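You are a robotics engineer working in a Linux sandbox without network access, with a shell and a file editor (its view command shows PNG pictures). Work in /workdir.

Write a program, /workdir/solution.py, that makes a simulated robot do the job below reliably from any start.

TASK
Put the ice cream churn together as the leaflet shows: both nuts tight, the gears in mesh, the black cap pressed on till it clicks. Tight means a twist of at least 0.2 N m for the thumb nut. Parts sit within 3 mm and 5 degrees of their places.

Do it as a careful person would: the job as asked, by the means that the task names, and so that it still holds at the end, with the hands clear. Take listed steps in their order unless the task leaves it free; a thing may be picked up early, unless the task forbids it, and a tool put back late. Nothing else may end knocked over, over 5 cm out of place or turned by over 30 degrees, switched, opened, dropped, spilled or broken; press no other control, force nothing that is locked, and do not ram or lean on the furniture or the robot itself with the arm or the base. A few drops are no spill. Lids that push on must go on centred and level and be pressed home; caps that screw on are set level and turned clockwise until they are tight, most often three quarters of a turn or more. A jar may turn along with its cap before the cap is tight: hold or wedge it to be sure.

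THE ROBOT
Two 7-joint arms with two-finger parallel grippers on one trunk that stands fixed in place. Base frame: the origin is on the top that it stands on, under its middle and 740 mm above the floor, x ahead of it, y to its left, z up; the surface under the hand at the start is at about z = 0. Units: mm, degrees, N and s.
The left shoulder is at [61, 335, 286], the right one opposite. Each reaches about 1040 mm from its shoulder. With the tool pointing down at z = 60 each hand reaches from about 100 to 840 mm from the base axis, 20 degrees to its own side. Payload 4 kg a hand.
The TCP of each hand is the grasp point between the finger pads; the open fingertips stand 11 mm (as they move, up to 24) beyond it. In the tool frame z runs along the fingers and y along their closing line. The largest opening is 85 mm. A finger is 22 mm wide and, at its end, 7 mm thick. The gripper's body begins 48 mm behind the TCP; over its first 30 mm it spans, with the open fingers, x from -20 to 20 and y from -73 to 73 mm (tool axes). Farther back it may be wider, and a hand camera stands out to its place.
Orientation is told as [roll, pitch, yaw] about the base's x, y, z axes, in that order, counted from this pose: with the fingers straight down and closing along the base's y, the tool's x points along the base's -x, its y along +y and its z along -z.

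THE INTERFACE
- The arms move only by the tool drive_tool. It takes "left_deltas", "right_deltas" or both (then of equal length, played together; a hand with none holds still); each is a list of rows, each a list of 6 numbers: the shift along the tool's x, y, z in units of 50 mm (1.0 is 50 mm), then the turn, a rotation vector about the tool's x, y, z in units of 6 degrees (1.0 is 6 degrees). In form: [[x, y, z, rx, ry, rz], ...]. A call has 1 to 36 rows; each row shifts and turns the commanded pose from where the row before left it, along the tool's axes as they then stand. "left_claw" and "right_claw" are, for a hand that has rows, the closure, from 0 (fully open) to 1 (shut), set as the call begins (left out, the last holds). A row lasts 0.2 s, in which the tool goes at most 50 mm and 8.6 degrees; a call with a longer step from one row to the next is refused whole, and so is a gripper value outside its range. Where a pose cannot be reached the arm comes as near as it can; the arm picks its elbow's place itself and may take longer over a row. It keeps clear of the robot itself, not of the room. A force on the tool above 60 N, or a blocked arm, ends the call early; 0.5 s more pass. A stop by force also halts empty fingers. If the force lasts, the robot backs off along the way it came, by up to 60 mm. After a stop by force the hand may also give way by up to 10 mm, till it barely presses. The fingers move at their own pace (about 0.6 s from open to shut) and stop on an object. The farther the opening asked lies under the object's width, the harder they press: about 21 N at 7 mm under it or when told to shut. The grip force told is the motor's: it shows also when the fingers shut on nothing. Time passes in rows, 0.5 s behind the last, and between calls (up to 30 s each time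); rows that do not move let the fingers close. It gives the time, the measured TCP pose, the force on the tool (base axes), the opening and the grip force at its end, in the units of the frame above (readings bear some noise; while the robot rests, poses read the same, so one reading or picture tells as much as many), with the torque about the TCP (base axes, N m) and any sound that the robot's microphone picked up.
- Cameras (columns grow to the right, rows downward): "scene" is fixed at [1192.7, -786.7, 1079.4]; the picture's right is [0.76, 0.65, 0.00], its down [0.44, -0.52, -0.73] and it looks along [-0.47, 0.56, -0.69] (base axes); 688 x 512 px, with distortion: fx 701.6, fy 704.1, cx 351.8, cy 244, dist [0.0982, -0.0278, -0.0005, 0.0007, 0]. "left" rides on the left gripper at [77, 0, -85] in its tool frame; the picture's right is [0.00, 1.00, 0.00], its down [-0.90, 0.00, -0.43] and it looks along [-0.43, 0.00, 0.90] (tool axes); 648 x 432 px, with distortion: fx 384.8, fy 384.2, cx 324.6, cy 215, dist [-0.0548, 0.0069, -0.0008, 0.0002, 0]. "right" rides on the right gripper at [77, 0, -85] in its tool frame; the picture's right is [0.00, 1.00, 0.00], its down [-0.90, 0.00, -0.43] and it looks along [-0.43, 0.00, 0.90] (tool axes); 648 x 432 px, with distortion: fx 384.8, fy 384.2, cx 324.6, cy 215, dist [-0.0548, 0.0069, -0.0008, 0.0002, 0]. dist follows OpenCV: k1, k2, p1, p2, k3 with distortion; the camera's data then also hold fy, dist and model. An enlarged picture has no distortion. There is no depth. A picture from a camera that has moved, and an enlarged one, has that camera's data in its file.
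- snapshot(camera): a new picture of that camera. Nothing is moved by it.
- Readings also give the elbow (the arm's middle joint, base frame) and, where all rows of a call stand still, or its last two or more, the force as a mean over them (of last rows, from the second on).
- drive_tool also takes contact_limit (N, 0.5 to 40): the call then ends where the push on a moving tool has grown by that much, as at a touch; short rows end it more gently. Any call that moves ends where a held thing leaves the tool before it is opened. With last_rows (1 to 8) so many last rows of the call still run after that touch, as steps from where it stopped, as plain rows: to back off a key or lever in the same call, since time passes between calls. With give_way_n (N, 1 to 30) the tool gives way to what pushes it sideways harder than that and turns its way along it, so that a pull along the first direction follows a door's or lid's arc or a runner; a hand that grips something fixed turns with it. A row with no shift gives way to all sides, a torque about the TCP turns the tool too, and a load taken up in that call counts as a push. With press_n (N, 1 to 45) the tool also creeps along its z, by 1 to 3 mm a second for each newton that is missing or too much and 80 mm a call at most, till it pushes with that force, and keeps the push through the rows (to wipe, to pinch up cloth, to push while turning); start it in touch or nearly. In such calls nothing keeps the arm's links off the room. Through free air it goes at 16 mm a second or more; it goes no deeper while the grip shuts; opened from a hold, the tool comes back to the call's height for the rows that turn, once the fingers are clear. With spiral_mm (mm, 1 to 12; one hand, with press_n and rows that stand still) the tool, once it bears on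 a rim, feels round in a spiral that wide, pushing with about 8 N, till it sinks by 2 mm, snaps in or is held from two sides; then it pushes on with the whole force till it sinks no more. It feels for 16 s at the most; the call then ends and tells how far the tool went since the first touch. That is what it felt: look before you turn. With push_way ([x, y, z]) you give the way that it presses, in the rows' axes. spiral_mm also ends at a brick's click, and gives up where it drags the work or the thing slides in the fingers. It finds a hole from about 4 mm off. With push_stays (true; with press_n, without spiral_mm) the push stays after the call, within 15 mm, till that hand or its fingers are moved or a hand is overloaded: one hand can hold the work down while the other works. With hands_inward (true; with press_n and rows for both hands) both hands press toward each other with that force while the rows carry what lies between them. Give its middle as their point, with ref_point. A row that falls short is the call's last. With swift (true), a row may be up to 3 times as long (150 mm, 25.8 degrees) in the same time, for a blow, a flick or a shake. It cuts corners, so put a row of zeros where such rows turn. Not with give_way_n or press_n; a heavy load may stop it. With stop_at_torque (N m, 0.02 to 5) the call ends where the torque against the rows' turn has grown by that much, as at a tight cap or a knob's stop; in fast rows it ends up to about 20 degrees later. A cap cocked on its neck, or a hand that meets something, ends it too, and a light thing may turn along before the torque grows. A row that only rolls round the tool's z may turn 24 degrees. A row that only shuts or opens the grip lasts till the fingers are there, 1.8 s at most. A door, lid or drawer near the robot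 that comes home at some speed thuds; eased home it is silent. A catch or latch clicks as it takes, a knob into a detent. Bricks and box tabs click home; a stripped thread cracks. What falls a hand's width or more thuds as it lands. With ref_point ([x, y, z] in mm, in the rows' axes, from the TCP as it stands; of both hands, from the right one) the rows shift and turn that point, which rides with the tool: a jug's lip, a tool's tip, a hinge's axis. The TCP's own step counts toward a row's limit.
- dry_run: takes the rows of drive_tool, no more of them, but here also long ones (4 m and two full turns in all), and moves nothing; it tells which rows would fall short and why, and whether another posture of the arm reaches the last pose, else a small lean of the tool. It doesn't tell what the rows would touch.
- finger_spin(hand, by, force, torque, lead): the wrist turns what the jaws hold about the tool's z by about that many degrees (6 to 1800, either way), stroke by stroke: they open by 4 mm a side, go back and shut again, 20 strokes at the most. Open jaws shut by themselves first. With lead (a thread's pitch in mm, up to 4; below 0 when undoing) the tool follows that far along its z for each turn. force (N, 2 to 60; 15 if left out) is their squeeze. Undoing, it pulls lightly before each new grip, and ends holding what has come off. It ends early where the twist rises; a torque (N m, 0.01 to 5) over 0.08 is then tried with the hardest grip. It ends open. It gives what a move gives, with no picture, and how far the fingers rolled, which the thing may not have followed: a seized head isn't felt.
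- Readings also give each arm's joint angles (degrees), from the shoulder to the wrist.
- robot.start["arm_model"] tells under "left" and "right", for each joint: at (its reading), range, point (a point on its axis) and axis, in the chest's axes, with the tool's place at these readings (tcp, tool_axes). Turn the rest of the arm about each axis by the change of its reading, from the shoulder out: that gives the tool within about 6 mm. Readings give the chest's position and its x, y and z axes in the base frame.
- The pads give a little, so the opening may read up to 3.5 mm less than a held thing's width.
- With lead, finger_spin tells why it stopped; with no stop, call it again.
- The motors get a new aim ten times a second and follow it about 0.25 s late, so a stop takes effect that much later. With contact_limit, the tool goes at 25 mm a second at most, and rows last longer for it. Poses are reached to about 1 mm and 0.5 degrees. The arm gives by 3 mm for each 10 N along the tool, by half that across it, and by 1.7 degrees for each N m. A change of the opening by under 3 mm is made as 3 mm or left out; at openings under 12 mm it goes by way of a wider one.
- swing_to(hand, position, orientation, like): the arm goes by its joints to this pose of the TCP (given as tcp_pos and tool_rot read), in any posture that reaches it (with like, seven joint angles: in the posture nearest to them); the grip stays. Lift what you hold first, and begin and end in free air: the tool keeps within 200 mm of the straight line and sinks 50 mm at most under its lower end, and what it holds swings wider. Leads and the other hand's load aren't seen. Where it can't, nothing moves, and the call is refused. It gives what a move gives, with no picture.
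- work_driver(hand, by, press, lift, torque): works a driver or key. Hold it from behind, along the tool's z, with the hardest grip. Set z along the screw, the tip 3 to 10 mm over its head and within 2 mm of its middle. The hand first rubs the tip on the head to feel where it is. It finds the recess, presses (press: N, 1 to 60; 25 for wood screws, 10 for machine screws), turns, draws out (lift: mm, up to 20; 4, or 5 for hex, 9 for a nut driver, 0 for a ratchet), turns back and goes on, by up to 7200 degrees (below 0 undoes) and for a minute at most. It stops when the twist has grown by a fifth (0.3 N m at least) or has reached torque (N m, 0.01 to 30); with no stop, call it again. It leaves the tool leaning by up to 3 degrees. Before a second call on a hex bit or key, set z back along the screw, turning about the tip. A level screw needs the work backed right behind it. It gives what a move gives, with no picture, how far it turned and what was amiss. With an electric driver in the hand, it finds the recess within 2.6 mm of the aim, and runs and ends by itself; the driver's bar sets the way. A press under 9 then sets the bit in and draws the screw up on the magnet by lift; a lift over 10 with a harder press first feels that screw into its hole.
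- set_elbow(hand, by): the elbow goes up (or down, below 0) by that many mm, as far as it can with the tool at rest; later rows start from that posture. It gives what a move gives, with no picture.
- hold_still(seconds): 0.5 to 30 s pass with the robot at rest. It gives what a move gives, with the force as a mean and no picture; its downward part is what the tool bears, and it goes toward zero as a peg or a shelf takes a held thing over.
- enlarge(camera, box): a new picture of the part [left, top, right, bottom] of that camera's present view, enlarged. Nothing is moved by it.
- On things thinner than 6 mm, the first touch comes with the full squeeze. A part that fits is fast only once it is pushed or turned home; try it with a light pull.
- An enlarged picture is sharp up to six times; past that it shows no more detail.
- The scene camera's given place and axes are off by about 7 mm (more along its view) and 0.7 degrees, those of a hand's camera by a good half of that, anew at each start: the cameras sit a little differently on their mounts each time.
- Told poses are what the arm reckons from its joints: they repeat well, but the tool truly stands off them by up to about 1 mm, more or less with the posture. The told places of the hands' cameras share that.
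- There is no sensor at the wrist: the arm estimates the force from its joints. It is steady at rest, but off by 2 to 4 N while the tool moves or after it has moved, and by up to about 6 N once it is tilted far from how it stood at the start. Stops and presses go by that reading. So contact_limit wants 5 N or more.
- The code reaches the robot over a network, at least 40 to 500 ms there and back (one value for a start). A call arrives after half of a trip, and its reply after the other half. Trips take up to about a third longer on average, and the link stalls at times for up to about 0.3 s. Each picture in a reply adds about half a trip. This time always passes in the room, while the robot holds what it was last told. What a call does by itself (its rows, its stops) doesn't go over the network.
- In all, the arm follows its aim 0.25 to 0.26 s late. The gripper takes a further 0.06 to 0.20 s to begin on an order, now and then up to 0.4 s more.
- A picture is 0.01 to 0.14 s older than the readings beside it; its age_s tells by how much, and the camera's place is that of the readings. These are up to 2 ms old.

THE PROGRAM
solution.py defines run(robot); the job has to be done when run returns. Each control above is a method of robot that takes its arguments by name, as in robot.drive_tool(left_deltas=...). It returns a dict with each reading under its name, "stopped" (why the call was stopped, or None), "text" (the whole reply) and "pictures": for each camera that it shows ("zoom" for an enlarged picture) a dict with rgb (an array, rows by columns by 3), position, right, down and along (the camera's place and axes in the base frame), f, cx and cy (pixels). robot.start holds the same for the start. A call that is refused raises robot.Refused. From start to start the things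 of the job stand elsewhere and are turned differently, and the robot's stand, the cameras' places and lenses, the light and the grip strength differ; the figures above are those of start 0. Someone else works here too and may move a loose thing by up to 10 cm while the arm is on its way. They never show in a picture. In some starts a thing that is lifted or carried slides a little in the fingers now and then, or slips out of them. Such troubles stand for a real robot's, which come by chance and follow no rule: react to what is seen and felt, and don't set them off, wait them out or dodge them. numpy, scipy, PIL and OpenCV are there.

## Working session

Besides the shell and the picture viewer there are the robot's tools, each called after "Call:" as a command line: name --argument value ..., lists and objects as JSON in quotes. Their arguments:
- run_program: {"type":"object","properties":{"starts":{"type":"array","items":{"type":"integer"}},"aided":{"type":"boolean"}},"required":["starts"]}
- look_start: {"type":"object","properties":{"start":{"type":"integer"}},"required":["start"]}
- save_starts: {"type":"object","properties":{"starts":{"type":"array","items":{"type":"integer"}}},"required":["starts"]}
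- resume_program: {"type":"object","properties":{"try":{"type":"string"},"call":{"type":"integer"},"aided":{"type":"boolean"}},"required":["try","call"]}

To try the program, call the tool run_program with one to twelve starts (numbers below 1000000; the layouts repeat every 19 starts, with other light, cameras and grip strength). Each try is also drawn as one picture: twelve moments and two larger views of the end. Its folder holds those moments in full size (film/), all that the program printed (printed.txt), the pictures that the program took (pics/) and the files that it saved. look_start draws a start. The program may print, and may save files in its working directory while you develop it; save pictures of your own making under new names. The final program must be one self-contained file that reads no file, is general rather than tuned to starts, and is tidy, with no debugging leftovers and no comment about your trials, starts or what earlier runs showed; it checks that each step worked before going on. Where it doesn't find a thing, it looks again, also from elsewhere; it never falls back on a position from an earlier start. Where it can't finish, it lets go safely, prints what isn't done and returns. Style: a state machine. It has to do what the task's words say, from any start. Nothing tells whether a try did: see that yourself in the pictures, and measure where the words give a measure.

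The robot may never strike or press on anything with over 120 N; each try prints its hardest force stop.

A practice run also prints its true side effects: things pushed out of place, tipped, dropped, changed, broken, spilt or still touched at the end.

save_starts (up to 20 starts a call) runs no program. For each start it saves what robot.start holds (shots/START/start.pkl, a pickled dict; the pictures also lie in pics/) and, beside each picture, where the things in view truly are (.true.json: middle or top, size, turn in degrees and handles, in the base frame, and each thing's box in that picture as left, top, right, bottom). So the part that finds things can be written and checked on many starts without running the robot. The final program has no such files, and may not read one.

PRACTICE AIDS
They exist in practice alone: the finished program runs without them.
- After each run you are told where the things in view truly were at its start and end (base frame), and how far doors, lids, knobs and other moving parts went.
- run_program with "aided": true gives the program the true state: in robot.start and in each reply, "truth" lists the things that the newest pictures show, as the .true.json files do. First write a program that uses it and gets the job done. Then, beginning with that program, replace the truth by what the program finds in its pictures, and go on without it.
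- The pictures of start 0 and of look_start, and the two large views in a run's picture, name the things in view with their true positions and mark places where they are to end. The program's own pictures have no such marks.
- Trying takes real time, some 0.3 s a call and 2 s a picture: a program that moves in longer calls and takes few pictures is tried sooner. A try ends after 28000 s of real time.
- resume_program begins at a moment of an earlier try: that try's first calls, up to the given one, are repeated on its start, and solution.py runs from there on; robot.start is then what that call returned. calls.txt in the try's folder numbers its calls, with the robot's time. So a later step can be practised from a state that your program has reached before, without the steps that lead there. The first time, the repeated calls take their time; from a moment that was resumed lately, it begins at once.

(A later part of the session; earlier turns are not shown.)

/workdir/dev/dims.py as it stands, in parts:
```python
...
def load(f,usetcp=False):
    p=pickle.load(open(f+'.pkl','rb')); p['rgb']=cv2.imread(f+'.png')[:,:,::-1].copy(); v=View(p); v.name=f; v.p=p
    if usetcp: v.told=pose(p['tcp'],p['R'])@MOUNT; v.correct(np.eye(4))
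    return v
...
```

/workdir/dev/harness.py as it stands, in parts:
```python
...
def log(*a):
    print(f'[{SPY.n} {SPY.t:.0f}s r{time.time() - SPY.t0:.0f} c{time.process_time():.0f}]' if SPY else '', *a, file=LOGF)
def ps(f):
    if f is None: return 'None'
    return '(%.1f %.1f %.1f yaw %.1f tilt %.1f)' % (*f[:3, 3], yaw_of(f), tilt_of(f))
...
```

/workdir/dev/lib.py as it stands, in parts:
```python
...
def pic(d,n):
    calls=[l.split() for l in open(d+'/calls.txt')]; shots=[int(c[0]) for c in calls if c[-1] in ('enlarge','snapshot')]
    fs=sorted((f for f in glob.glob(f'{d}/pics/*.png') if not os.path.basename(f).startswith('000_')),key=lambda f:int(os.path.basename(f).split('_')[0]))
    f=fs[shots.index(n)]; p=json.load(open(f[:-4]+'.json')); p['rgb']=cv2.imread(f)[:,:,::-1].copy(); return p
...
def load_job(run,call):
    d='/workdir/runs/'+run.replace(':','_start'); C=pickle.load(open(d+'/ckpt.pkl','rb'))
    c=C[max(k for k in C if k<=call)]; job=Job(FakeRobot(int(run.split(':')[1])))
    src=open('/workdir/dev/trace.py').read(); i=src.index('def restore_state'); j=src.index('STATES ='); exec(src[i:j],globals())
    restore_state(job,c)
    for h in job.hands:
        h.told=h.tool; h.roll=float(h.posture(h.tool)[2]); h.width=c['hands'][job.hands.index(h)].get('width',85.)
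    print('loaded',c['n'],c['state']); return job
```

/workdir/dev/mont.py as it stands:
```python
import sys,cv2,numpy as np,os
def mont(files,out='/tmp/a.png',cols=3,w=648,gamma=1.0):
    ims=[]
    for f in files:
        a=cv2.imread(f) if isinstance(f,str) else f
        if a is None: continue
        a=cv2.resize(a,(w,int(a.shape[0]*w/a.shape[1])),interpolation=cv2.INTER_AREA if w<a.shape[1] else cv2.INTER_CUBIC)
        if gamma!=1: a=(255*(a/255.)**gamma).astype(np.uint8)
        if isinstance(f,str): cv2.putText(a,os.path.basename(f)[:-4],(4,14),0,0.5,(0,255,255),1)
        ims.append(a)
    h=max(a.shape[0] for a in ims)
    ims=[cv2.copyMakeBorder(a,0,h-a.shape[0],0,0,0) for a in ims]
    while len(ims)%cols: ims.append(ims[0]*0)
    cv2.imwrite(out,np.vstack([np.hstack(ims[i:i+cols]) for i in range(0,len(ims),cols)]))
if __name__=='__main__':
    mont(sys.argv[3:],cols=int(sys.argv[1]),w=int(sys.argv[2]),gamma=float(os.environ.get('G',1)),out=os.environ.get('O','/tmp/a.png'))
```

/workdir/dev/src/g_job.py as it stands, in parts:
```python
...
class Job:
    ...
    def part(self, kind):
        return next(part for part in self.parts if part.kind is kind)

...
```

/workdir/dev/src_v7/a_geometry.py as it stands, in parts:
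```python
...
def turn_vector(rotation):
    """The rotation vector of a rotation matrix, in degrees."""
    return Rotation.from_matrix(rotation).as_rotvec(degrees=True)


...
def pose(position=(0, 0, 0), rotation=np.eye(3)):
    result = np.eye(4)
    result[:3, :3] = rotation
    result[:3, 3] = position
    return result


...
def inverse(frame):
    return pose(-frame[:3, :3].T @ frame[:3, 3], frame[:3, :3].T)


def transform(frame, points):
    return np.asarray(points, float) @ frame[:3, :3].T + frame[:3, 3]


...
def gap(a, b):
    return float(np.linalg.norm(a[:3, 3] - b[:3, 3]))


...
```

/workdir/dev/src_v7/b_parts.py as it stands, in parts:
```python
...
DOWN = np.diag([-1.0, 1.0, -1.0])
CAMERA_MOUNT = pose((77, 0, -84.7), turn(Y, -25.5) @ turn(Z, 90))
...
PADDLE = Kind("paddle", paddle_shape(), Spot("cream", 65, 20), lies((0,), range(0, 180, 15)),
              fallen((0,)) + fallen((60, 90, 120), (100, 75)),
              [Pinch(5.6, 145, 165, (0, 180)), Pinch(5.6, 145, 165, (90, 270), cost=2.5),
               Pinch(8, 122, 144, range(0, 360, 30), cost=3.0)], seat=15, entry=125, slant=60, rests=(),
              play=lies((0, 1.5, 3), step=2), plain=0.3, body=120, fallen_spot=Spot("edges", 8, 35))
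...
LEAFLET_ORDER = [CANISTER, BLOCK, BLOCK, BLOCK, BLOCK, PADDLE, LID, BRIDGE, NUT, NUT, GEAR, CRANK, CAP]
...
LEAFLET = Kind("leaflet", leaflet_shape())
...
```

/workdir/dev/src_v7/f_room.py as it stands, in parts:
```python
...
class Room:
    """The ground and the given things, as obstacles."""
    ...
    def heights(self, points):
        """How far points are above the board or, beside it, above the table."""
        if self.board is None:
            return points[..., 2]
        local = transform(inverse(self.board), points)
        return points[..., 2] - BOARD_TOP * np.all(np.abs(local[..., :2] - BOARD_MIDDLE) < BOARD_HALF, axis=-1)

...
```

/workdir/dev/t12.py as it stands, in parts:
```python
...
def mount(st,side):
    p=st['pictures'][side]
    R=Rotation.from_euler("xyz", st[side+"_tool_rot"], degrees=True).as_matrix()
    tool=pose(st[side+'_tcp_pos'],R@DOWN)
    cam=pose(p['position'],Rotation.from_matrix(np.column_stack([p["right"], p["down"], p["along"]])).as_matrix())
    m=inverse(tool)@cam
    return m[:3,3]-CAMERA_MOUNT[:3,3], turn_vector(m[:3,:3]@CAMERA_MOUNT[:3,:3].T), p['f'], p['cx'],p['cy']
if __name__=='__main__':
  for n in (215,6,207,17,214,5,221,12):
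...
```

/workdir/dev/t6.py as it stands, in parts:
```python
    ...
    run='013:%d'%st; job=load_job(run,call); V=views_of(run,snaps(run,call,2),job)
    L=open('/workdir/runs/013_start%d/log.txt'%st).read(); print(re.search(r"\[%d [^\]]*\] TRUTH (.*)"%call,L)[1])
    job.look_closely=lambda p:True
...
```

```bash
cd /workdir/dev; cat > t13.py <<'EOF'
from lib import *
import re
def series(run,side):
    d='/workdir/runs/'+run
    calls=[l.split() for l in open(d+'/calls.txt')]; shots=[int(c[0]) for c in calls if c[-1] in ('enlarge','snapshot')]
    fs=sorted((f for f in glob.glob(f'{d}/pics/*.json') if not os.path.basename(f).startswith('000_')),key=lambda f:int(os.path.basename(f).split('_')[0]))
    out=[]
    for l in open(d+'/log.txt'):
        m=re.match(r"\[(\d+) .*drive_tool \{'(\w+)_deltas.*?\} \[(.*?)\] \[(.*?)\]",l)
        if m and m[2]==side and int(m[1])+1 in shots and shots.index(int(m[1])+1)<len(fs):
            p=json.load(open(fs[shots.index(int(m[1])+1)]))
            tool=pose(eval(m[3]),Rotation.from_euler("xyz", eval(m[4]), degrees=True).as_matrix()@DOWN)
            cam=pose(p['position'],Rotation.from_matrix(np.column_stack([p["right"], p["down"], p["along"]])).as_matrix())
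            t2=cam@inverse(CAMERA_MOUNT)
            if gap(t2,tool)<15: out.append((int(m[1]),tool,t2))
    return out
if __name__=='__main__':
  for run in sorted(os.path.basename(d) for d in glob.glob('/workdir/runs/020_*')+glob.glob('/workdir/runs/011_*')+glob.glob('/workdir/runs/018_*')):
    txt=run
    for side in ('left','right'):
        s=series(run,side)
        if len(s)<8: txt+=' | few'; continue
        A=np.vstack([np.hstack([t[:3,:3],np.eye(3)[:,:2]]) for _,t,_ in s]); y=np.concatenate([(b-a)[:3,3] for _,a,b in s])
        x=np.linalg.lstsq(A,y,rcond=None)[0]; r=(y-A@x).reshape(-1,3)
        rot=np.mean([turn_vector((inverse(a)@b)[:3,:3]) for _,a,b in s],0)
        txt+=' | d %s b %s res %s rot %.2f'%(np.round(x[:3],1),np.round(x[3:],1),np.round(r.std(0),1),np.linalg.norm(rot))
    print(txt)
EOF
python3 t13.py; python3 -c "
import pickle;s=pickle.load(open('/workdir/shots/215/start.pkl','rb'));print(s['text'][:1800]); print(s['arm_model']['left']['tcp'],s['arm_model']['right']['tcp'])"; cat ../shots/215/pics/000_left.json | head -c 700
```

```text
011_start19 | d [-0.1  0.  -0.6] b [-0.   0.8] res [0.2 0.2 0.3] rot 0.02 | d [-0.1  0.   0.4] b [-1.1 -0.6] res [0.2 0.2 0.3] rot 0.04
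011_start20 | d [-0.1 -0.1 -0.5] b [0.5 0.7] res [0.2 0.2 0.2] rot 0.06 | d [-0.2 -0.1  0.4] b [-1.  -0.1] res [0.2 0.2 0.2] rot 0.07
011_start21 | d [-0.1  0.1 -0.4] b [0.4 0.6] res [0.2 0.2 0.2] rot 0.04 | d [-0.1  0.   0.4] b [-1.  -0.1] res [0.2 0.2 0.2] rot 0.05
011_start22 | d [-0.2  0.1 -0.3] b [0.1 0.5] res [0.2 0.2 0.2] rot 0.08 | d [-0.2  0.1  0.3] b [-0.7 -0.5] res [0.2 0.1 0.2] rot 0.09
011_start26 | d [-0.1 -0.  -0.4] b [-0.6 -0.4] res [0.2 0.2 0.2] rot 0.05 | d [-0.1 -0.   0.3] b [ 0.9 -0.4] res [0.2 0.2 0.3] rot 0.05
011_start27 | d [-0.2  0.  -0.4] b [1.  0.1] res [0.2 0.2 0.2] rot 0.05 | d [-0.1  0.   0.5] b [-0.8  0.8] res [0.2 0.2 0.3] rot 0.05
011_start30 | d [-0.1 -0.1 -0.3] b [-0.5 -0.4] res [0.1 0.2 0.2] rot 0.08 | d [-0.1 -0.1  0.3] b [ 0.8 -0.3] res [0.2 0.1 0.2] rot 0.08
011_start31 | d [-0.1 -0.  -0.4] b [0.1 0.6] res [0.2 0.2 0.2] rot 0.02 | d [-0.1 -0.   0.4] b [-0.9 -0.5] res [0.2 0.2 0.2] rot 0.03
011_start32 | d [-0.1  0.1 -0.4] b [0.7 0.1] res [0.2 0.2 0.2] rot 0.07 | d [-0.   0.3  0.5] b [-0.7  0.6] res [0.2 0.1 0.2] rot 0.08
011_start33 | d [-0.2  0.1 -0.3] b [0.  0.5] res [0.2 0.2 0.2] rot 0.11 | d [-0.1  0.1  0.4] b [-0.6 -0.7] res [0.2 0.1 0.2] rot 0.12
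011_start34 | d [-0.1  0.  -0.4] b [0.8 0.4] res [0.2 0.2 0.2] rot 0.03 | d [-0.   0.   0.5] b [-0.9  0.6] res [0.2 0.2 0.1] rot 0.04
011_start36 | d [-0.2  0.  -0.4] b [-0.5  0.4] res [0.2 0.2 0.2] rot 0.04 | d [-0.1  0.   0.4] b [ 0.  -0.9] res [0.1 0.1 0.2] rot 0.04
018_start112 | d [-0.1  0.1 -0.5] b [0.6 0.5] res [0.1 0.2 0.2] rot 0.10 | d [-0.2  0.1  0.4] b [-1.1  0.5] res [0.1 0.2 0.2] rot 0.10
018_start113 | d [-0.2  0.  -0.4] b [0.2 0.5] res [0.2 0.2 0.2] rot 0.03 | d [-0.1 -0.   0.3] b [-0.8 -0.3] res [0.1 0.2 0.2] rot 0.02
018_start114 | d [-0.1 -0.  -0.4] b [ 1. -0.] res [0.2 0.2 0.2] rot 0.03 | d [-0.  -0.1  0.4] b [-0.8  0.8] res [0.1 0.1 0.2] rot 0.02
018_start115 | d [-0.1  0.  -0.2] b [0.1 0.5] res [0.2 0.2 0.2] rot 0.03 | d [-0.1  0.   0.3] b [-0.6 -0.4] res [0.2 0.2 0.2] rot 0.04
018_start116 | d [-0.2 -0.1 -0.5] b [0.9 0.2] res [0.2 0.2 0.2] rot 0.06 | d [-0.2 -0.   0.4] b [-0.9  0.8] res [0.1 0.1 0.2] rot 0.05
018_start117 | d [-0.7  0.1  0.8] b [0.8 0. ] res [0.1 0.2 0.2] rot 0.04 | d [-0.2  0.   0.3] b [-0.7  0.8] res [0.2 0.2 0.2] rot 0.04
018_start118 | d [-0.1  0.1 -0.3] b [-0.6  0.4] res [0.2 0.3 0.2] rot 0.08 | d [-0.1  0.1  0.3] b [ 0.1 -0.9] res [0.2 0.2 0.2] rot 0.08
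018_start119 | d [-0.1 -0.1 -0.5] b [ 0.4 -0.5] res [0.2 0.2 0.2] rot 0.05 | d [-0.2 -0.   0.4] b [0.4 1.1] res [0.2 0.2 0.2] rot 0.04
018_start120 | d [-0.1 -0.  -0.4] b [0.6 0.6] res [0.2 0.2 0.2] rot 0.05 | d [-0.2  0.   0.5] b [-1.   0.1] res [0.2 0.1 0.2] rot 0.04
018_start121 | d [-0.1  0.  -0.3] b [0.5 0.3] res [0.2 0.2 0.2] rot 0.02 | d [-0.1  0.   0.3] b [-0.9  0. ] res [0.2 0.2 0.4] rot 0.03
018_start122 | d [-0.2  0.  -0.4] b [-0.  -0.7] res [0.2 0.2 0.2] rot 0.02 | d [-0.1 -0.   0.3] b [0.8 0.7] res [0.2 0.2 0.2] rot 0.03
018_start123 | d [-0.2 -0.  -0.5] b [ 0.4 -0.7] res [0.2 0.2 0.2] rot 0.01 | d [-0.1 -0.   0.3] b [0.3 1. ] res [0.2 0.2 0.2] rot 0.04
020_start205 | d [-0.2 -0.1 -0.4] b [-0.6 -0.3] res [0.2 0.2 0.2] rot 0.06 | d [-0.1 -0.1  0.3] b [ 0.5 -0.5] res [0.2 0.2 0.2] rot 0.08
020_start207 | d [-0.2  0.  -0.3] b [-0.2  0.6] res [0.2 0.2 0.2] rot 0.01 | d [-0.1 -0.   0.3] b [-0.5 -0.7] res [0.2 0.2 0.2] rot 0.02
020_start212 | d [-0.1  0.  -0.5] b [-0.6  0.6] res [0.2 0.2 0.2] rot 0.04 | d [-0.1  0.1  0.5] b [-0.3 -1.3] res [0.2 0.2 0.2] rot 0.05
020_start213 | d [-0.2 -0.  -0.3] b [0.4 0.4] res [0.2 0.2 0.2] rot 0.02 | d [-0.2 -0.   0.3] b [-0.8 -0.2] res [0.2 0.2 0.2] rot 0.02
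020_start214 | d [-0.1 -0.  -0.4] b [-0.2 -0.7] res [0.2 0.2 0.2] rot 0.02 | d [-0.2 -0.1  0.4] b [1.  0.2] res [0.2 0.2 0.3] rot 0.04
020_start215 | d [ 2.7 -0.   1. ] b [0.6 0.3] res [0.2 0.2 0.2] rot 0.05 | d [-0.1  0.1  0.3] b [-0.8  0.2] res [0.2 0.2 0.2] rot 0.06
020_start216 | d [-0.1  0.  -0.5] b [-0.8  0.1] res [0.2 0.1 0.2] rot 0.05 | d [-0.1 -0.   0.5] b [ 0.7 -0.7] res [0.2 0.1 0.1] rot 0.04
020_start217 | d [-0.2  0.2 -0.3] b [-0.6 -0.3] res [0.2 0.2 0.2] rot 0.13 | d [-0.2  0.1  0.3] b [ 0.8 -0.5] res [0.2 0.2 0.2] rot 0.13
020_start218 | d [-0.2 -0.1 -0.4] b [0.3 0.7] res [0.2 0.2 0.2] rot 0.06 | d [-0.1 -0.   0.4] b [-0.9 -0.6] res [0.2 0.2 0.3] rot 0.04
020_start219 | d [-0.1 -0.1 -0.4] b [-0.7 -0.3] res [0.2 0.2 0.2] rot 0.08 | d [-0.1 -0.1  0.4] b [ 0.9 -0.5] res [0.2 0.2 0.2] rot 0.08
020_start220 | d [-0.1  0.  -0.5] b [-0.1 -0.7] res [0.2 0.2 0.2] rot 0.04 | d [-0.1  0.   0.3] b [0.7 0.8] res [0.2 0.2 0.2] rot 0.04
020_start221 | d [-0.1 -0.  -0.3] b [-0.5  0.4] res [0.2 0.2 0.2] rot 0.01 | d [-0.2  0.1  0.3] b [-0.2 -0.7] res [0.2 0.1 0.2] rot 0.01
time_s: 0.0
left_tcp_pos: [440.5, 131.8, 338.7]
left_tool_rot: [0.0, 0.0, 0.0]
left_wrist_force: [0.0, 0.0, 0.0]
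left_wrist_torque: [0.0, 0.0, 0.0]
left_width: 85.2
left_grasp_force: 0.1
left_joint angles: [3.0, 19.7, -35.4, 80.5, 11.3, 83.3, 142.0]
left_elbow: [198.1, 329.1, 683.0]
right_tcp_pos: [498.7, -335.6, 338.9]
right_tool_rot: [0.0, -0.1, 0.0]
right_wrist_force: [0.0, 0.0, 0.0]
right_wrist_torque: [0.0, 0.0, 0.0]
right_width: 85.2
right_grasp_force: 0.1
right_joint angles: [39.3, 24.7, 62.7, 81.0, -21.8, 87.2, -157.8]
right_elbow: [206.2, -221.8, 666.0]
chest position: [0.0, 0.0, 285.8]
chest axes: [[1.0, 0.0, 0.0], [0.0, 1.0, 0.0], [0.0, 0.0, 1.0]]
[440.5, 131.6, 53.0] [498.9, -335.5, 53.2]
{"position": [361.2, 132.0, 422.3], "right": [-0.0008, 1.0, -0.002], "down": [0.9023, 0.0016, 0.4312], "along": [0.4312, -0.0015, -0.9023], "f": 384.8, "cx": 324.6, "cy": 215.0, "fy": 384.2, "dist": [-0.0548, 0.0069, -0.0008, 0.0002, 0], "model": "radial", "age_s": 0.043}
```

```bash
cd /workdir/dev; ls ../runs/020_start207/film; python3 lv.py 020:207 178 262 r | grep -v "RECOG paddle" | cut -c1-200 | head -30; python3 lv.py 020:207 178 232 r | grep "RECOG paddle" | cut -c1-150 | head -14; python3 - <<'EOF'
from lib import *
d='/workdir/runs/020_start207'
calls=[l.split() for l in open(d+'/calls.txt')]; shots=[int(c[0]) for c in calls if c[-1] in ('enlarge','snapshot')]
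print([s for s in shots if 165<s<190])
ims=[pic(d,n)['rgb'][:,:,::-1].copy() for n in [s for s in shots if 171<s<190][:4]]
mont(ims,cols=2)
EOF
```

```text
00_0s.png
01_50s.png
02_140s.png
03_241s.png
04_339s.png
05_480s.png
06_637s.png
07_961s.png
08_1333s.png
09_1650s.png
10_2062s.png
11_2336s.png
178 495s STATE survey paddle
183 509s TRACK 051 pail match 0.18 len 679 (555.2 -11.1 11.0 yaw 94.5 tilt 0.0) d=[5.63 -4.75 -0.] r=[0.02 0. 4.7]
183 509s RECOG 052_183_recog_paddle [495.86 260.98 81.] match 0.43 len 494 merit 94 (518.7 234.6 12.0 yaw 105.7 tilt 2.5)
183 509s RECOG 053_183_recog_paddle [538.33 291.67 19.] match 0.46 len 362 merit 108 (490.8 350.5 45.0 yaw -126.6 tilt 74.0)
187 522s RECOG 054_187_recog_paddle [596.67 -140. 19.] match 0.33 len 220 merit -48 (607.9 -152.7 11.6 yaw -160.6 tilt 28.8)
187 522s RECOG 055_187_recog_paddle [643.33 -70. 19.] match 0.40 len 112 merit 11 (616.3 -148.0 11.2 yaw -156.7 tilt 28.1)
194 556s RECOG 056_194_recog_paddle [520.53 234.24 93.54] match 0.38 len 638 merit 12 (514.0 236.2 7.1 yaw 99.7 tilt 1.8)
222 912s TROUBLE survey not every part could be found
223 943s STATE survey paddle
227 955s TRACK 057 pail match 0.18 len 704 (553.9 -10.8 11.0 yaw 95.6 tilt 0.0) d=[4.31 -4.36 -0.] r=[-0. 0.01 5.81]
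227 955s RECOG 058_227_recog_paddle [495.86 260.98 81.] match 0.51 len 953 merit 394 (515.4 235.6 11.5 yaw 100.3 tilt 3.6)
231 964s RECOG 059_231_recog_paddle [520.58 235.27 93.65] match 0.51 len 890 merit 385 (514.1 236.0 12.7 yaw 100.2 tilt 3.4)
231 964s STATE approach plan left paddle final from (514.1 236.0 12.7 yaw 100.2 tilt 3.4) lean 3 grip [0. 0. 167.43] goal (550.2 -6.7 25.2 yaw 75.0 tilt 0.0)
234 971s TRACK 060 paddle match 0.47 len 436 (514.3 234.9 12.5 yaw 100.3 tilt 2.9) d=[0.25 -1.12 -0.2] r=[-0. -0.46 0.12]
235 976s {n13 contact_limit: 6.0} [523.0 233.9 179.4] [-0.9 -2.9 -169.8] [-0.4 1.2 1.1] 27.5 
238 979s HELD 061 paddle match 0.50 len 435 tool axes d=[0.23 0.6 0.39] r=[-0.23 -0.07 -0.22] hold [0.23 0.6 167.82]
245 994s HELD 062 paddle match 0.54 len 481 tool axes d=[0.02 -0.62 0.6] r=[0.22 -0.17 0.27] hold [0.26 -0.01 168.42]
245 994s TRACK 063 canister match 0.06 len 118 (544.9 -4.2 19.9 yaw 44.9 tilt 0.1) d=[-5.39 2.46 -0.05] r=[-0.04 -0.06 -0.]
245 994s TROUBLE align the canister isnt where it was
247 997s HELD 064 paddle match 0.57 len 495 tool axes d=[-0.04 -0.08 0.05] r=[-0.01 0.03 -0.29] hold [0.22 -0.1 168.46]
249 1002s HELD 065 paddle match 0.51 len 454 tool axes d=[-0.17 0.08 -0.1] r=[-0.03 0.23 0.19] hold [0.05 -0.02 168.37]
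250 1007s {n11 contact_limit: 6.0} [523.4 233.3 179.2] [-0.8 -3.0 -169.7] [-1.1 1.4 3.9] 5.8 
256 1016s RECOG 066_256_recog_paddle [518.49 234.65 92.66] match 0.53 len 947 merit 444 (514.1 235.6 13.0 yaw 100.3 tilt 3.3)
256 1016s STATE survey paddle
261 1031s RECOG 067_261_recog_pail [550. -70. 76.] match 0.48 len 1728 merit 591 (561.4 -29.7 9.7 yaw 87.6 tilt 2.1)
261 1031s TRACK 068 pail match 0.41 len 1514 (564.3 -29.5 11.0 yaw 88.4 tilt 0.1) d=[2.92 0.21 -0.01] r=[0.02 0.05 0.84]
261 1031s STATE approach plan left paddle final from (514.1 235.6 13.0 yaw 100.3 tilt 3.3) lean 12 grip [-0. 3.22 167.] goal (565.0 -29.8 26.0 yaw 105.0 tilt 0.0)
183 509s RECOG paddle [736.67 -6.67 76.] match 0.01 len 0 merit -1 (756.7 28.3 0.0 yaw 60.0 tilt 0.0)
183 509s RECOG paddle [730. -113.33 76.] match 0.15 len 205 merit -492 (733.8 -105.8 -4.5 yaw 89.9 tilt 2.0)
187 522s RECOG paddle [567.92 332.72 67.64] match 0.07 len 122 merit -878 (553.8 333.1 -0.6 yaw 104.6 tilt 1.2)
187 522s RECOG paddle [567.92 332.72 67.64] match 0.18 len 296 merit -516 (540.1 330.6 71.0 yaw -36.7 tilt 101.9)
190 549s RECOG paddle [495.86 260.98 81.] match 0.52 len 935 merit 421 (516.3 234.7 11.4 yaw 101.5 tilt 3.0)
194 556s RECOG paddle [520.53 234.24 93.54] match 0.25 len 417 merit -322 (517.0 173.9 73.0 yaw 93.1 tilt 99.3)
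194 556s RECOG paddle [416.67 -193.33 76.] match 0.22 len 432 merit -480 (441.9 -206.1 -0.3 yaw 81.9 tilt 14.0)
194 556s RECOG paddle [736.67 -6.67 76.] match 0.01 len 0 merit -1 (756.7 28.3 0.0 yaw 60.0 tilt 0.0)
194 556s RECOG paddle [515. 338.33 19.] match 0.44 len 643 merit 157 (518.5 358.3 31.2 yaw -106.0 tilt 83.3)
198 575s RECOG paddle [599.67 348.63 40.86] match 0.06 len 99 merit -823 (588.6 357.8 -3.7 yaw 29.8 tilt 1.3)
198 575s RECOG paddle [599.67 348.63 40.86] match 0.18 len 315 merit -568 (480.7 359.7 47.5 yaw -63.8 tilt 100.8)
198 575s RECOG paddle [596.67 -140. 19.] match 0.33 len 220 merit -48 (607.9 -152.7 11.6 yaw -160.6 tilt 28.8)
198 575s RECOG paddle [445. 210. 19.] match 0.26 len 714 merit -514 (451.5 275.2 27.7 yaw 9.2 tilt 84.8)
201 604s RECOG paddle [416.67 -193.33 76.] match 0.22 len 432 merit -480 (441.9 -206.1 -0.3 yaw 81.9 tilt 14.0)
[166, 171, 174, 176, 181, 183, 185, 187]
```

View /tmp/a.png

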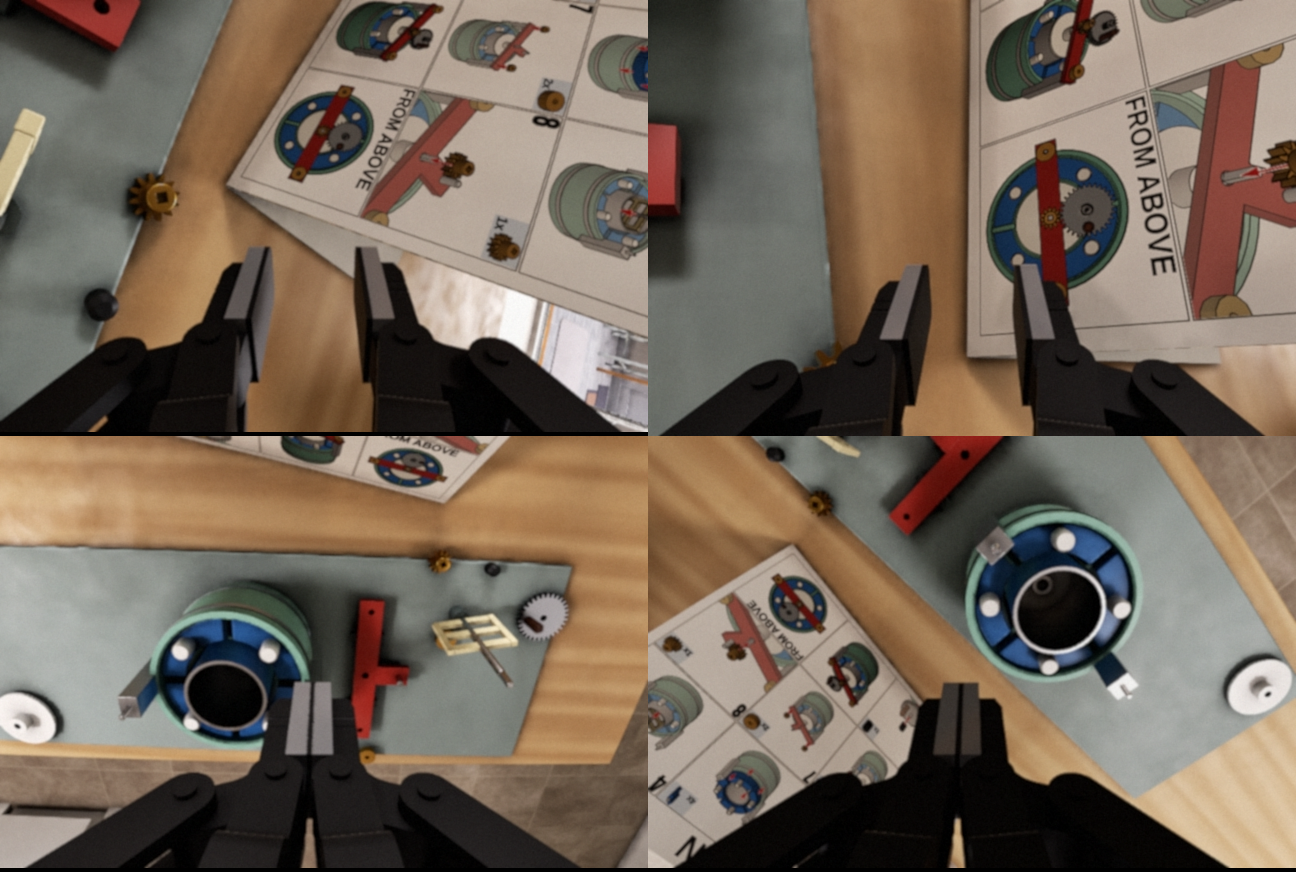

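```bash
cd /workdir/dev; python3 - <<'EOF'
from lib import *
job=load_job('020:207',171)
p=job.part(PADDLE); print(ps(p.frame), ps(job.leaflet.frame))
c=transform(p.frame,p.shape.cloud); print('lowest',c[:,2].min())
d=cKDTree(transform(job.leaflet.frame,LEAFLET.shape.cloud)).query(c)[0]; print(np.percentile(d,[0,5,25,50,75,100]))
# all adopted loose parts in checkpoints: lowest point above ground
import collections
for d in sorted(glob.glob('/workdir/runs/01[1-8]_*')+glob.glob('/workdir/runs/020_*')):
    if not os.path.exists(d+'/ckpt.pkl'): continue
    C=pickle.load(open(d+'/ckpt.pkl','rb')); seen=set()
    for k in sorted(C):
        c=C[k]
        if c['state']!='approach': continue
        i=c['plan']['thing']; f=c['things'][3+i][0]; kind=LEAFLET_ORDER[i]
        r=Room([],c['things'][1][0]); low=r.heights(transform(f,kind.shape.cloud)).min()
        if (low>7 or low<-9) and (i,round(low/3)) not in seen:
            seen.add((i,round(low/3))); print(os.path.basename(d),k,kind.name,ps(f),'low %.1f'%low)
EOF
grep -h "RECOG.*paddle \[" ../runs/020_*/log.txt ../runs/011_*/log.txt ../runs/018_*/log.txt | grep "81\.  *\]\|81\.\]" | awk '$1~/^\[[0-9]?[0-9]$/' | sed 's/.*match //' | awk '{print $1}' | sort | uniq -c | tr '\n' ';'; sed -n 135,268p src/c_vision.py
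```

```text
loaded 171 approach
(377.2 3.4 75.1 yaw 20.0 tilt 104.6) (249.4 18.4 0.0 yaw 77.4 tilt 0.1)
lowest 19.127803650404687
[11.81 20.15 30.88 46.74 65.43 89.5 ]
011_start19 201 bridge (528.2 201.3 20.4 yaw -0.1 tilt 0.2) low 9.0
011_start20 235 bridge (581.8 200.7 21.8 yaw 0.2 tilt 1.8) low 10.2
011_start22 209 bridge (529.9 100.3 20.5 yaw 0.1 tilt 0.3) low 9.2
011_start26 235 bridge (579.8 249.4 20.8 yaw 0.1 tilt 0.7) low 9.1
011_start27 257 bridge (581.2 199.6 21.5 yaw 0.0 tilt 0.8) low 9.6
011_start30 233 bridge (529.7 99.3 20.9 yaw 0.2 tilt 0.7) low 8.7
011_start31 203 bridge (579.7 200.3 20.7 yaw -0.0 tilt 0.3) low 9.4
011_start32 231 bridge (658.0 120.2 21.8 yaw -44.9 tilt 0.7) low 10.0
011_start33 206 bridge (375.4 163.5 20.8 yaw 45.2 tilt 0.6) low 9.5
011_start34 216 bridge (658.3 122.6 23.1 yaw -45.1 tilt 2.3) low 9.8
011_start36 231 bridge (578.3 150.9 22.2 yaw 0.1 tilt 0.5) low 10.7
013_start102 284 bridge (579.7 249.0 20.9 yaw -0.0 tilt 0.3) low 9.5
013_start103 392 bridge (580.6 200.8 20.9 yaw 0.2 tilt 1.1) low 8.8
013_start104 222 bridge (658.1 121.6 22.7 yaw -45.1 tilt 1.4) low 10.3
013_start104 476 thumb nut (344.5 -143.1 10.5 yaw -37.4 tilt 78.2) low -11.9
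013_start107 267 bridge (579.2 200.3 20.1 yaw 0.0 tilt 0.1) low 9.0
013_start108 319 bridge (658.2 121.3 20.8 yaw -45.0 tilt 0.6) low 9.2
013_start109 356 bridge (374.1 163.6 19.5 yaw 45.0 tilt 1.5) low 7.9
018_start116 45 canister (484.4 -295.9 1.4 yaw 2.4 tilt 1.6) low -10.8
018_start121 237 paddle (733.3 200.8 -1.3 yaw 90.7 tilt 8.5) low -10.9
018_start121 277 paddle (733.1 248.1 -0.0 yaw 91.1 tilt 10.4) low -9.8
020_start205 210 bridge (655.7 120.9 21.5 yaw -45.0 tilt 0.8) low 9.7
020_start207 59 canister (552.5 -372.6 1.5 yaw 1.2 tilt 0.8) low -10.1
020_start207 64 canister (543.8 -371.9 0.5 yaw 1.6 tilt 0.2) low -10.7
020_start207 171 paddle (377.2 3.4 75.1 yaw 20.0 tilt 104.6) low 19.1
020_start207 432 bridge (597.7 124.5 20.9 yaw -1.2 tilt 0.4) low 9.2
020_start212 230 bridge (528.7 100.6 20.3 yaw 0.1 tilt 0.4) low 8.9
020_start213 208 bridge (580.0 99.5 20.7 yaw 0.1 tilt 0.2) low 9.4
020_start214 212 bridge (530.9 199.9 20.9 yaw 0.2 tilt 0.4) low 9.5
020_start216 210 bridge (578.9 251.4 20.6 yaw 0.0 tilt 0.6) low 9.1
020_start217 232 bridge (579.2 199.6 20.8 yaw 0.2 tilt 0.2) low 9.7
020_start218 245 bridge (657.4 122.1 21.6 yaw -45.0 tilt 0.7) low 10.0
020_start219 208 bridge (529.8 199.2 20.2 yaw -0.1 tilt 0.4) low 8.8
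020_start220 228 bridge (528.7 99.2 20.3 yaw 0.0 tilt 0.6) low 8.7
020_start221 219 bridge (579.2 200.3 20.3 yaw 0.0 tilt 0.1) low 9.2
      2 0.43;        return slope ** 2 / (slope ** 2 + (1.5 + 2.5 * self.grain) ** 2)

    def nearest_edges(self, pixels, normals, reach):
        """For each pixel, the offset along its normal to the likeliest edge, and that edge's clearness."""
        offsets = np.arange(-int(reach) - 2, int(reach) + 3, dtype=np.float32)
        probes = (pixels[:, None] + normals[:, None] * offsets[:, None]).astype(np.float32)
        gx, gy = (cv2.remap(slope, probes[..., 0], probes[..., 1], cv2.INTER_LINEAR) for slope in self.slopes)
        nx, ny = normals.T.astype(np.float32)[:, :, None, None]
        across = np.linalg.norm(gx * nx + gy * ny, axis=2)
        along = np.linalg.norm(gx * ny - gy * nx, axis=2)
        before, here, after = across[:, :-2], across[:, 1:-1], across[:, 2:]
        clear = self._saturate(np.maximum(here - 1.5 * along[:, 1:-1], 0)) * ((here >= before) & (here > after))
        best = np.argmax(clear * here ** 0.25 * np.exp(-(offsets[1:-1] / (reach + 0.5)) ** 2), axis=1)
        rows = np.arange(len(best))
        before, here, after = before[rows, best], here[rows, best], after[rows, best]
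        fraction = 0.5 * (before - after) / np.minimum(before - 2 * here + after, -1e-6)
        return offsets[1:-1][best] + np.clip(fraction, -0.5, 0.5), clear[rows, best]

    def edge_maps(self, reach):
        """For eight directions of the normal: how clear and near an edge is at each pixel."""
        if reach not in self._maps:
            gx, gy = self.slopes
            kernel = cv2.getStructuringElement(cv2.MORPH_ELLIPSE, (2 * int(reach * 0.6) + 1,) * 2)
            maps = []
            for angle in np.arange(8) * np.pi / 8:
                nx, ny = float(np.cos(angle)), float(np.sin(angle))
                slope = np.linalg.norm(gx * nx + gy * ny, axis=2) - np.linalg.norm(gx * ny - gy * nx, axis=2)
                clear = cv2.dilate(self._saturate(np.maximum(slope, 0) * 0.7), kernel)
                clear = cv2.GaussianBlur(clear, (0, 0), reach * 0.45)
                maps.append(clear - 0.5 * cv2.blur(clear, (8 * reach + 1,) * 2))
            self._maps[reach] = np.array(maps, np.float16)
        return self._maps[reach]


def nudged(frame, centre, step):
    """The frame after a small shift and a small turn (radians) about a centre."""
    rotation = cv2.Rodrigues(np.asarray(step[3:], float))[0]
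    return pose(rotation @ (frame[:3, 3] - centre) + centre + step[:3], rotation @ frame[:3, :3])


def edge_rows(view, shape, frame, edges, reach):
    """Matches edge points to the picture: their places, pixel gradients (base frame), misses and weights."""
    points, pixels, normals, lengths = view.trace(shape, frame, *edges)
    misses, clear = view.nearest_edges(pixels, normals, reach)
    depth = points[:, 2:]
    gradients = np.column_stack([normals, -(normals * points[:, :2] / depth).sum(1)]) * view.focal / depth
    weights = clear * np.minimum(lengths, 12) / 12
    return transform(view.frame, points), gradients @ view.frame[:3, :3].T, misses, weights


def robust_step(jacobian, misses, weights, stiffness, pull):
    """A Gauss-Newton step that discounts outliers; the prior's stiffness pulls the step toward pull."""
    step = np.zeros(jacobian.shape[1])
    for _ in range(4):
        trust = weights / (1 + (misses - jacobian @ step) ** 2) ** 2
        normal = jacobian.T @ (jacobian * trust[:, None]) + stiffness
        step = np.linalg.solve(normal, jacobian.T @ (trust * misses) + stiffness @ pull)
    return step


def fit_together(sights, frame, reaches, shift=(20, 20, 20), swivel=(20, 20, 20), prior=None, axes=np.eye(3)):
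    """Refines the pose that the shapes share on the pictures' edges; sights are (shape, view) pairs.

    The reaches are search distances in mm, coarse to fine. shift (mm) and swivel (degrees) tell how far
    the pose may stray from the prior along and about the given axes."""
    prior, middle = frame if prior is None else prior, sights[0][0].middle
    both = np.kron(np.eye(2), axes)
    stiffness = both @ np.diag(1 / np.concatenate([shift, np.radians(swivel)]) ** 2) @ both.T
    for reach in reaches:
        visible = [view.edges(shape, frame) for shape, view in sights]
        for _ in range(2):
            centre = transform(frame, middle)
            rows = []
            for (shape, view), edges in zip(sights, visible):
                if len(edges[0]):
                    pixel_reach = np.clip(reach * view.focal / np.linalg.norm(centre - view.eye), 1.5, 45)
                    points, gradients, misses, weights = edge_rows(view, shape, frame, edges, pixel_reach)
                    jacobian = np.hstack([gradients, np.cross(points - centre, gradients)])
                    scale = max(0.35 * pixel_reach, 0.6)
                    rows.append((jacobian / scale, misses / scale, weights))
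            if not rows:
                return frame
            pull = np.concatenate([transform(prior, middle) - centre,
                                   np.radians(turn_vector(prior[:3, :3] @ frame[:3, :3].T))])
            frame = nudged(frame, centre, robust_step(*(np.concatenate(part) for part in zip(*rows)), stiffness, pull))
    return frame


def fit(shape, frame, views, reaches, *limits, **options):
    return fit_together([(shape, view) for view in views], frame, reaches, *limits, **options)


def agreement(shape, frame, views, tolerance=0.25):
    """The share of the shape's visible edges that the pictures confirm, and their length in mm."""
    confirmed = total = 0.0
    for view in views:
        edges = view.edges(shape, frame)
        if len(edges[0]):
            points, pixels, normals, lengths = view.trace(shape, frame, *edges)
            scale = view.focal / np.median(points[:, 2])
            allowed = max(tolerance * scale, 1.0)
            misses, clear = view.nearest_edges(pixels, normals, 1.5 * allowed)
            confirmed += (lengths * clear * np.exp(-0.5 * (misses / allowed) ** 2)).sum() / scale
            total += lengths.sum() / scale
    return confirmed / max(total, 1e-9), confirmed


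def scan(shape, frame, views, offsets, reach):
    """How well the edges match for each shift of the pose, and their length; reach (mm) is the miss tolerated."""
    scores, total = np.zeros(len(offsets)), 1e-9
    for view in views:
        edges = view.edges(shape, frame, 260)
        if len(edges[0]) < 8:
            continue
        points, _, normals, lengths = view.trace(shape, frame, *edges)
        scale = view.focal / points[:, 2].mean()
        bins = np.round(np.arctan2(normals[:, 1], normals[:, 0]) * 8 / np.pi).astype(np.int32) % 8
        maps = view.edge_maps(int(min((2, 3, 4, 6, 9, 13, 19), key=lambda n: abs(n - reach * scale))))
        x, y, z = points.T.astype(np.float32)[:, None] + (offsets @ view.frame[:3, :3]).T.astype(np.float32)[..., None]
        z = np.float32(view.focal) / np.maximum(z, 1)
        columns, rows = (np.clip(flat * z + np.float32(centre + 0.5), 0, int(size) - 1).astype(np.int32)
                         for flat, centre, size in zip((x, y), view.centre, view.size))
        scores += maps[bins, rows, columns].astype(np.float32) @ (lengths / scale).astype(np.float32)
        total += lengths.sum() / scale
    return scores / total, total


def peaks(places, scores, count, apart):
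    """The best-scoring places that lie some way apart."""
    chosen, scores = [], np.array(scores, float)
    while len(chosen) < count and np.isfinite(scores).any():
        chosen.append(places[np.argmax(scores)])
        scores[np.linalg.norm(places - chosen[-1], axis=1) < apart] = -np.inf
    return chosen
```

```bash
cd /workdir/runs; for k in paddle canister lid bridge "crank" ; do echo -n "$k: "; for d in 011_* 013_* 018_* 020_*; do grep -m1 "RECOG.*$k.* \[" $d/log.txt | sed 's/.*match //' | awk '{printf "%s\n",$1}'; done | sort | tr '\n' ' '; echo; done; echo -n "block: ";  for d in 011_* 013_* 018_* 020_*; do grep -m4 "RECOG.*block.* \[" $d/log.txt | sed 's/.*match //' | awk '{print $1}'; done | sort | head -20 | tr '\n' ' '; echo; echo "verify:"; python3 - <<'EOF'
import glob,re,collections
R=collections.defaultdict(list); A=collections.defaultdict(list); G=collections.defaultdict(list); H=collections.defaultdict(list)
for d in sorted(glob.glob('011_*')+glob.glob('013_*')+glob.glob('018_*')+glob.glob('020_*')):
    state=None; best={}
    def flush():
        for k,(m,l) in best.items():
            {'verify':R,'approach':A,'align':G}[state][k].append(m)
    for l in open(d+'/log.txt'):
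        m=re.search(r'STATE (\w+)',l)
        if m:
            if state in('verify','approach','align'): flush()
            state=m[1]; best={}
        m=re.search(r'TRACK \d+_\d+_track_(\w+) match (\S+) len (\d+)',l)
        if m: best[m[1]]=max(best.get(m[1],(0,0)),(float(m[2]),int(m[3])))
        m=re.search(r'HELD \d+_\d+_held_(\w+) match (\S+) len (\d+)',l)
        if m: H[m[1]].append(float(m[2]))
for name,D in (('verify',R),('approach',A),('align',G),('held',H)):
    print(name)
    for k,v in D.items(): v=sorted(v); print('  ',k,len(v),v[:9],'median',v[len(v)//2])
EOF
```

```text
paddle: 0.43 0.43 0.47 0.47 0.48 0.48 0.49 0.49 0.50 0.50 0.52 0.52 0.52 0.53 0.53 0.53 0.54 0.54 0.54 0.55 0.55 0.55 0.55 0.56 0.56 0.56 0.56 0.56 0.56 0.56 0.57 0.57 0.57 0.58 0.58 0.58 0.58 0.59 0.59 0.59 0.59 0.60 0.60 0.61 0.61 0.61 0.65 0.66 
canister: 0.14 0.15 0.50 0.50 0.51 0.52 0.52 0.53 0.55 0.55 0.57 0.57 0.57 0.58 0.58 0.59 0.59 0.59 0.60 0.61 0.61 0.61 0.61 0.61 0.62 0.62 0.63 0.63 0.64 0.64 0.65 0.65 0.66 0.66 0.67 0.67 0.67 0.67 0.67 0.69 0.70 0.71 0.71 0.73 0.74 0.74 0.77 0.78 
lid: 0.03 0.06 0.06 0.13 0.14 0.14 0.16 0.28 0.29 0.60 0.64 0.64 0.66 0.66 0.67 0.67 0.67 0.67 0.68 0.68 0.68 0.69 0.69 0.69 0.69 0.69 0.69 0.69 0.70 0.70 0.70 0.70 0.71 0.71 0.71 0.72 0.72 0.73 0.73 0.73 0.74 0.74 0.75 0.75 0.75 0.76 0.77 0.78 
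bridge: 0.57 0.59 0.59 0.62 0.62 0.62 0.62 0.63 0.63 0.65 0.65 0.65 0.65 0.66 0.66 0.66 0.66 0.67 0.67 0.67 0.67 0.68 0.68 0.68 0.69 0.69 0.69 0.69 0.69 0.69 0.69 0.69 0.70 0.70 0.70 0.70 0.71 0.71 0.71 0.71 0.71 0.71 0.72 0.72 0.72 0.72 0.73 0.74 
crank: 0.03 0.04 0.04 0.07 0.07 0.41 0.46 0.50 0.50 0.52 0.54 0.57 0.57 0.58 0.58 0.59 0.59 0.61 0.62 0.63 0.63 0.64 0.64 0.65 0.65 0.66 0.67 0.67 0.68 0.69 0.69 0.69 0.70 0.70 0.70 0.71 0.71 0.72 0.72 0.72 0.72 0.72 0.73 0.74 0.75 0.77 0.78 0.79 
block: 0.48 0.49 0.50 0.54 0.55 0.57 0.57 0.58 0.59 0.59 0.60 0.60 0.60 0.60 0.60 0.60 0.60 0.60 0.60 0.61 
verify:
verify
   canister 46 [0.68, 0.73, 0.75, 0.76, 0.76, 0.77, 0.77, 0.78, 0.79] median 0.82
   freezerblock 180 [0.43, 0.46, 0.46, 0.47, 0.47, 0.48, 0.48, 0.48, 0.48] median 0.58
   paddle 36 [0.35, 0.38, 0.39, 0.39, 0.4, 0.42, 0.42, 0.42, 0.44] median 0.48
   lid 29 [0.74, 0.75, 0.75, 0.76, 0.77, 0.78, 0.78, 0.79, 0.8] median 0.85
   bridge 29 [0.66, 0.69, 0.69, 0.69, 0.7, 0.71, 0.72, 0.72, 0.72] median 0.74
   thumbnut 57 [0.11, 0.8, 0.83, 0.83, 0.83, 0.83, 0.83, 0.84, 0.84] median 0.91
   smallgear 28 [0.69, 0.69, 0.7, 0.7, 0.7, 0.71, 0.73, 0.73, 0.75] median 0.76
   crankgear 28 [0.7, 0.71, 0.71, 0.71, 0.71, 0.71, 0.72, 0.72, 0.72] median 0.75
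   blackcap 28 [0.59, 0.63, 0.64, 0.67, 0.7, 0.72, 0.74, 0.74, 0.76] median 0.8
approach
   canister 75 [0.02, 0.03, 0.05, 0.34, 0.38, 0.39, 0.4, 0.4, 0.42] median 0.71
   freezerblock 266 [0.02, 0.06, 0.33, 0.34, 0.43, 0.46, 0.47, 0.47, 0.47] median 0.61
   paddle 95 [0.12, 0.47, 0.49, 0.52, 0.53, 0.55, 0.55, 0.55, 0.56] median 0.61
   lid 38 [0.04, 0.74, 0.78, 0.78, 0.8, 0.81, 0.82, 0.83, 0.83] median 0.86
   bridge 30 [0.37, 0.7, 0.7, 0.72, 0.72, 0.73, 0.73, 0.73, 0.74] median 0.77
   thumbnut 96 [0.19, 0.68, 0.72, 0.77, 0.77, 0.79, 0.79, 0.8, 0.81] median 0.91
   smallgear 49 [0.01, 0.02, 0.63, 0.72, 0.73, 0.73, 0.74, 0.74, 0.76] median 0.81
   crankgear 36 [0.67, 0.68, 0.68, 0.68, 0.7, 0.7, 0.7, 0.71, 0.72] median 0.74
   blackcap 46 [0.02, 0.64, 0.71, 0.75, 0.76, 0.76, 0.77, 0.78, 0.78] median 0.84
align
   pail 314 [0.56, 0.58, 0.58, 0.58, 0.61, 0.61, 0.62, 0.62, 0.62] median 0.7
   canister 70 [0.06, 0.55, 0.64, 0.66, 0.66, 0.68, 0.69, 0.69, 0.69] median 0.75
   paddle 87 [0.54, 0.55, 0.55, 0.56, 0.57, 0.57, 0.57, 0.57, 0.58] median 0.65
   bridge 56 [0.61, 0.64, 0.64, 0.64, 0.65, 0.66, 0.66, 0.66, 0.67] median 0.74
   smallgear 28 [0.68, 0.7, 0.7, 0.73, 0.73, 0.74, 0.75, 0.76, 0.76] median 0.79
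held
   canister 101 [0.66, 0.69, 0.7, 0.7, 0.71, 0.71, 0.71, 0.72, 0.72] median 0.79
   freezerblock 468 [0.16, 0.2, 0.25, 0.3, 0.33, 0.33, 0.35, 0.42, 0.43] median 0.6
   paddle 121 [0.36, 0.41, 0.43, 0.49, 0.49, 0.49, 0.49, 0.5, 0.51] median 0.6
   lid 64 [0.67, 0.74, 0.75, 0.75, 0.76, 0.77, 0.77, 0.78, 0.78] median 0.83
   bridge 61 [0.54, 0.62, 0.63, 0.64, 0.65, 0.65, 0.65, 0.66, 0.66] median 0.72
   thumbnut 172 [0.74, 0.75, 0.79, 0.79, 0.79, 0.79, 0.79, 0.79, 0.8] median 0.91
   smallgear 79 [0.6, 0.66, 0.7, 0.7, 0.71, 0.71, 0.71, 0.71, 0.72] median 0.82
   crankgear 61 [0.56, 0.59, 0.62, 0.65, 0.66, 0.66, 0.67, 0.67, 0.67] median 0.74
   blackcap 83 [0.43, 0.49, 0.49, 0.49, 0.5, 0.5, 0.53, 0.53, 0.55] median 0.66
```

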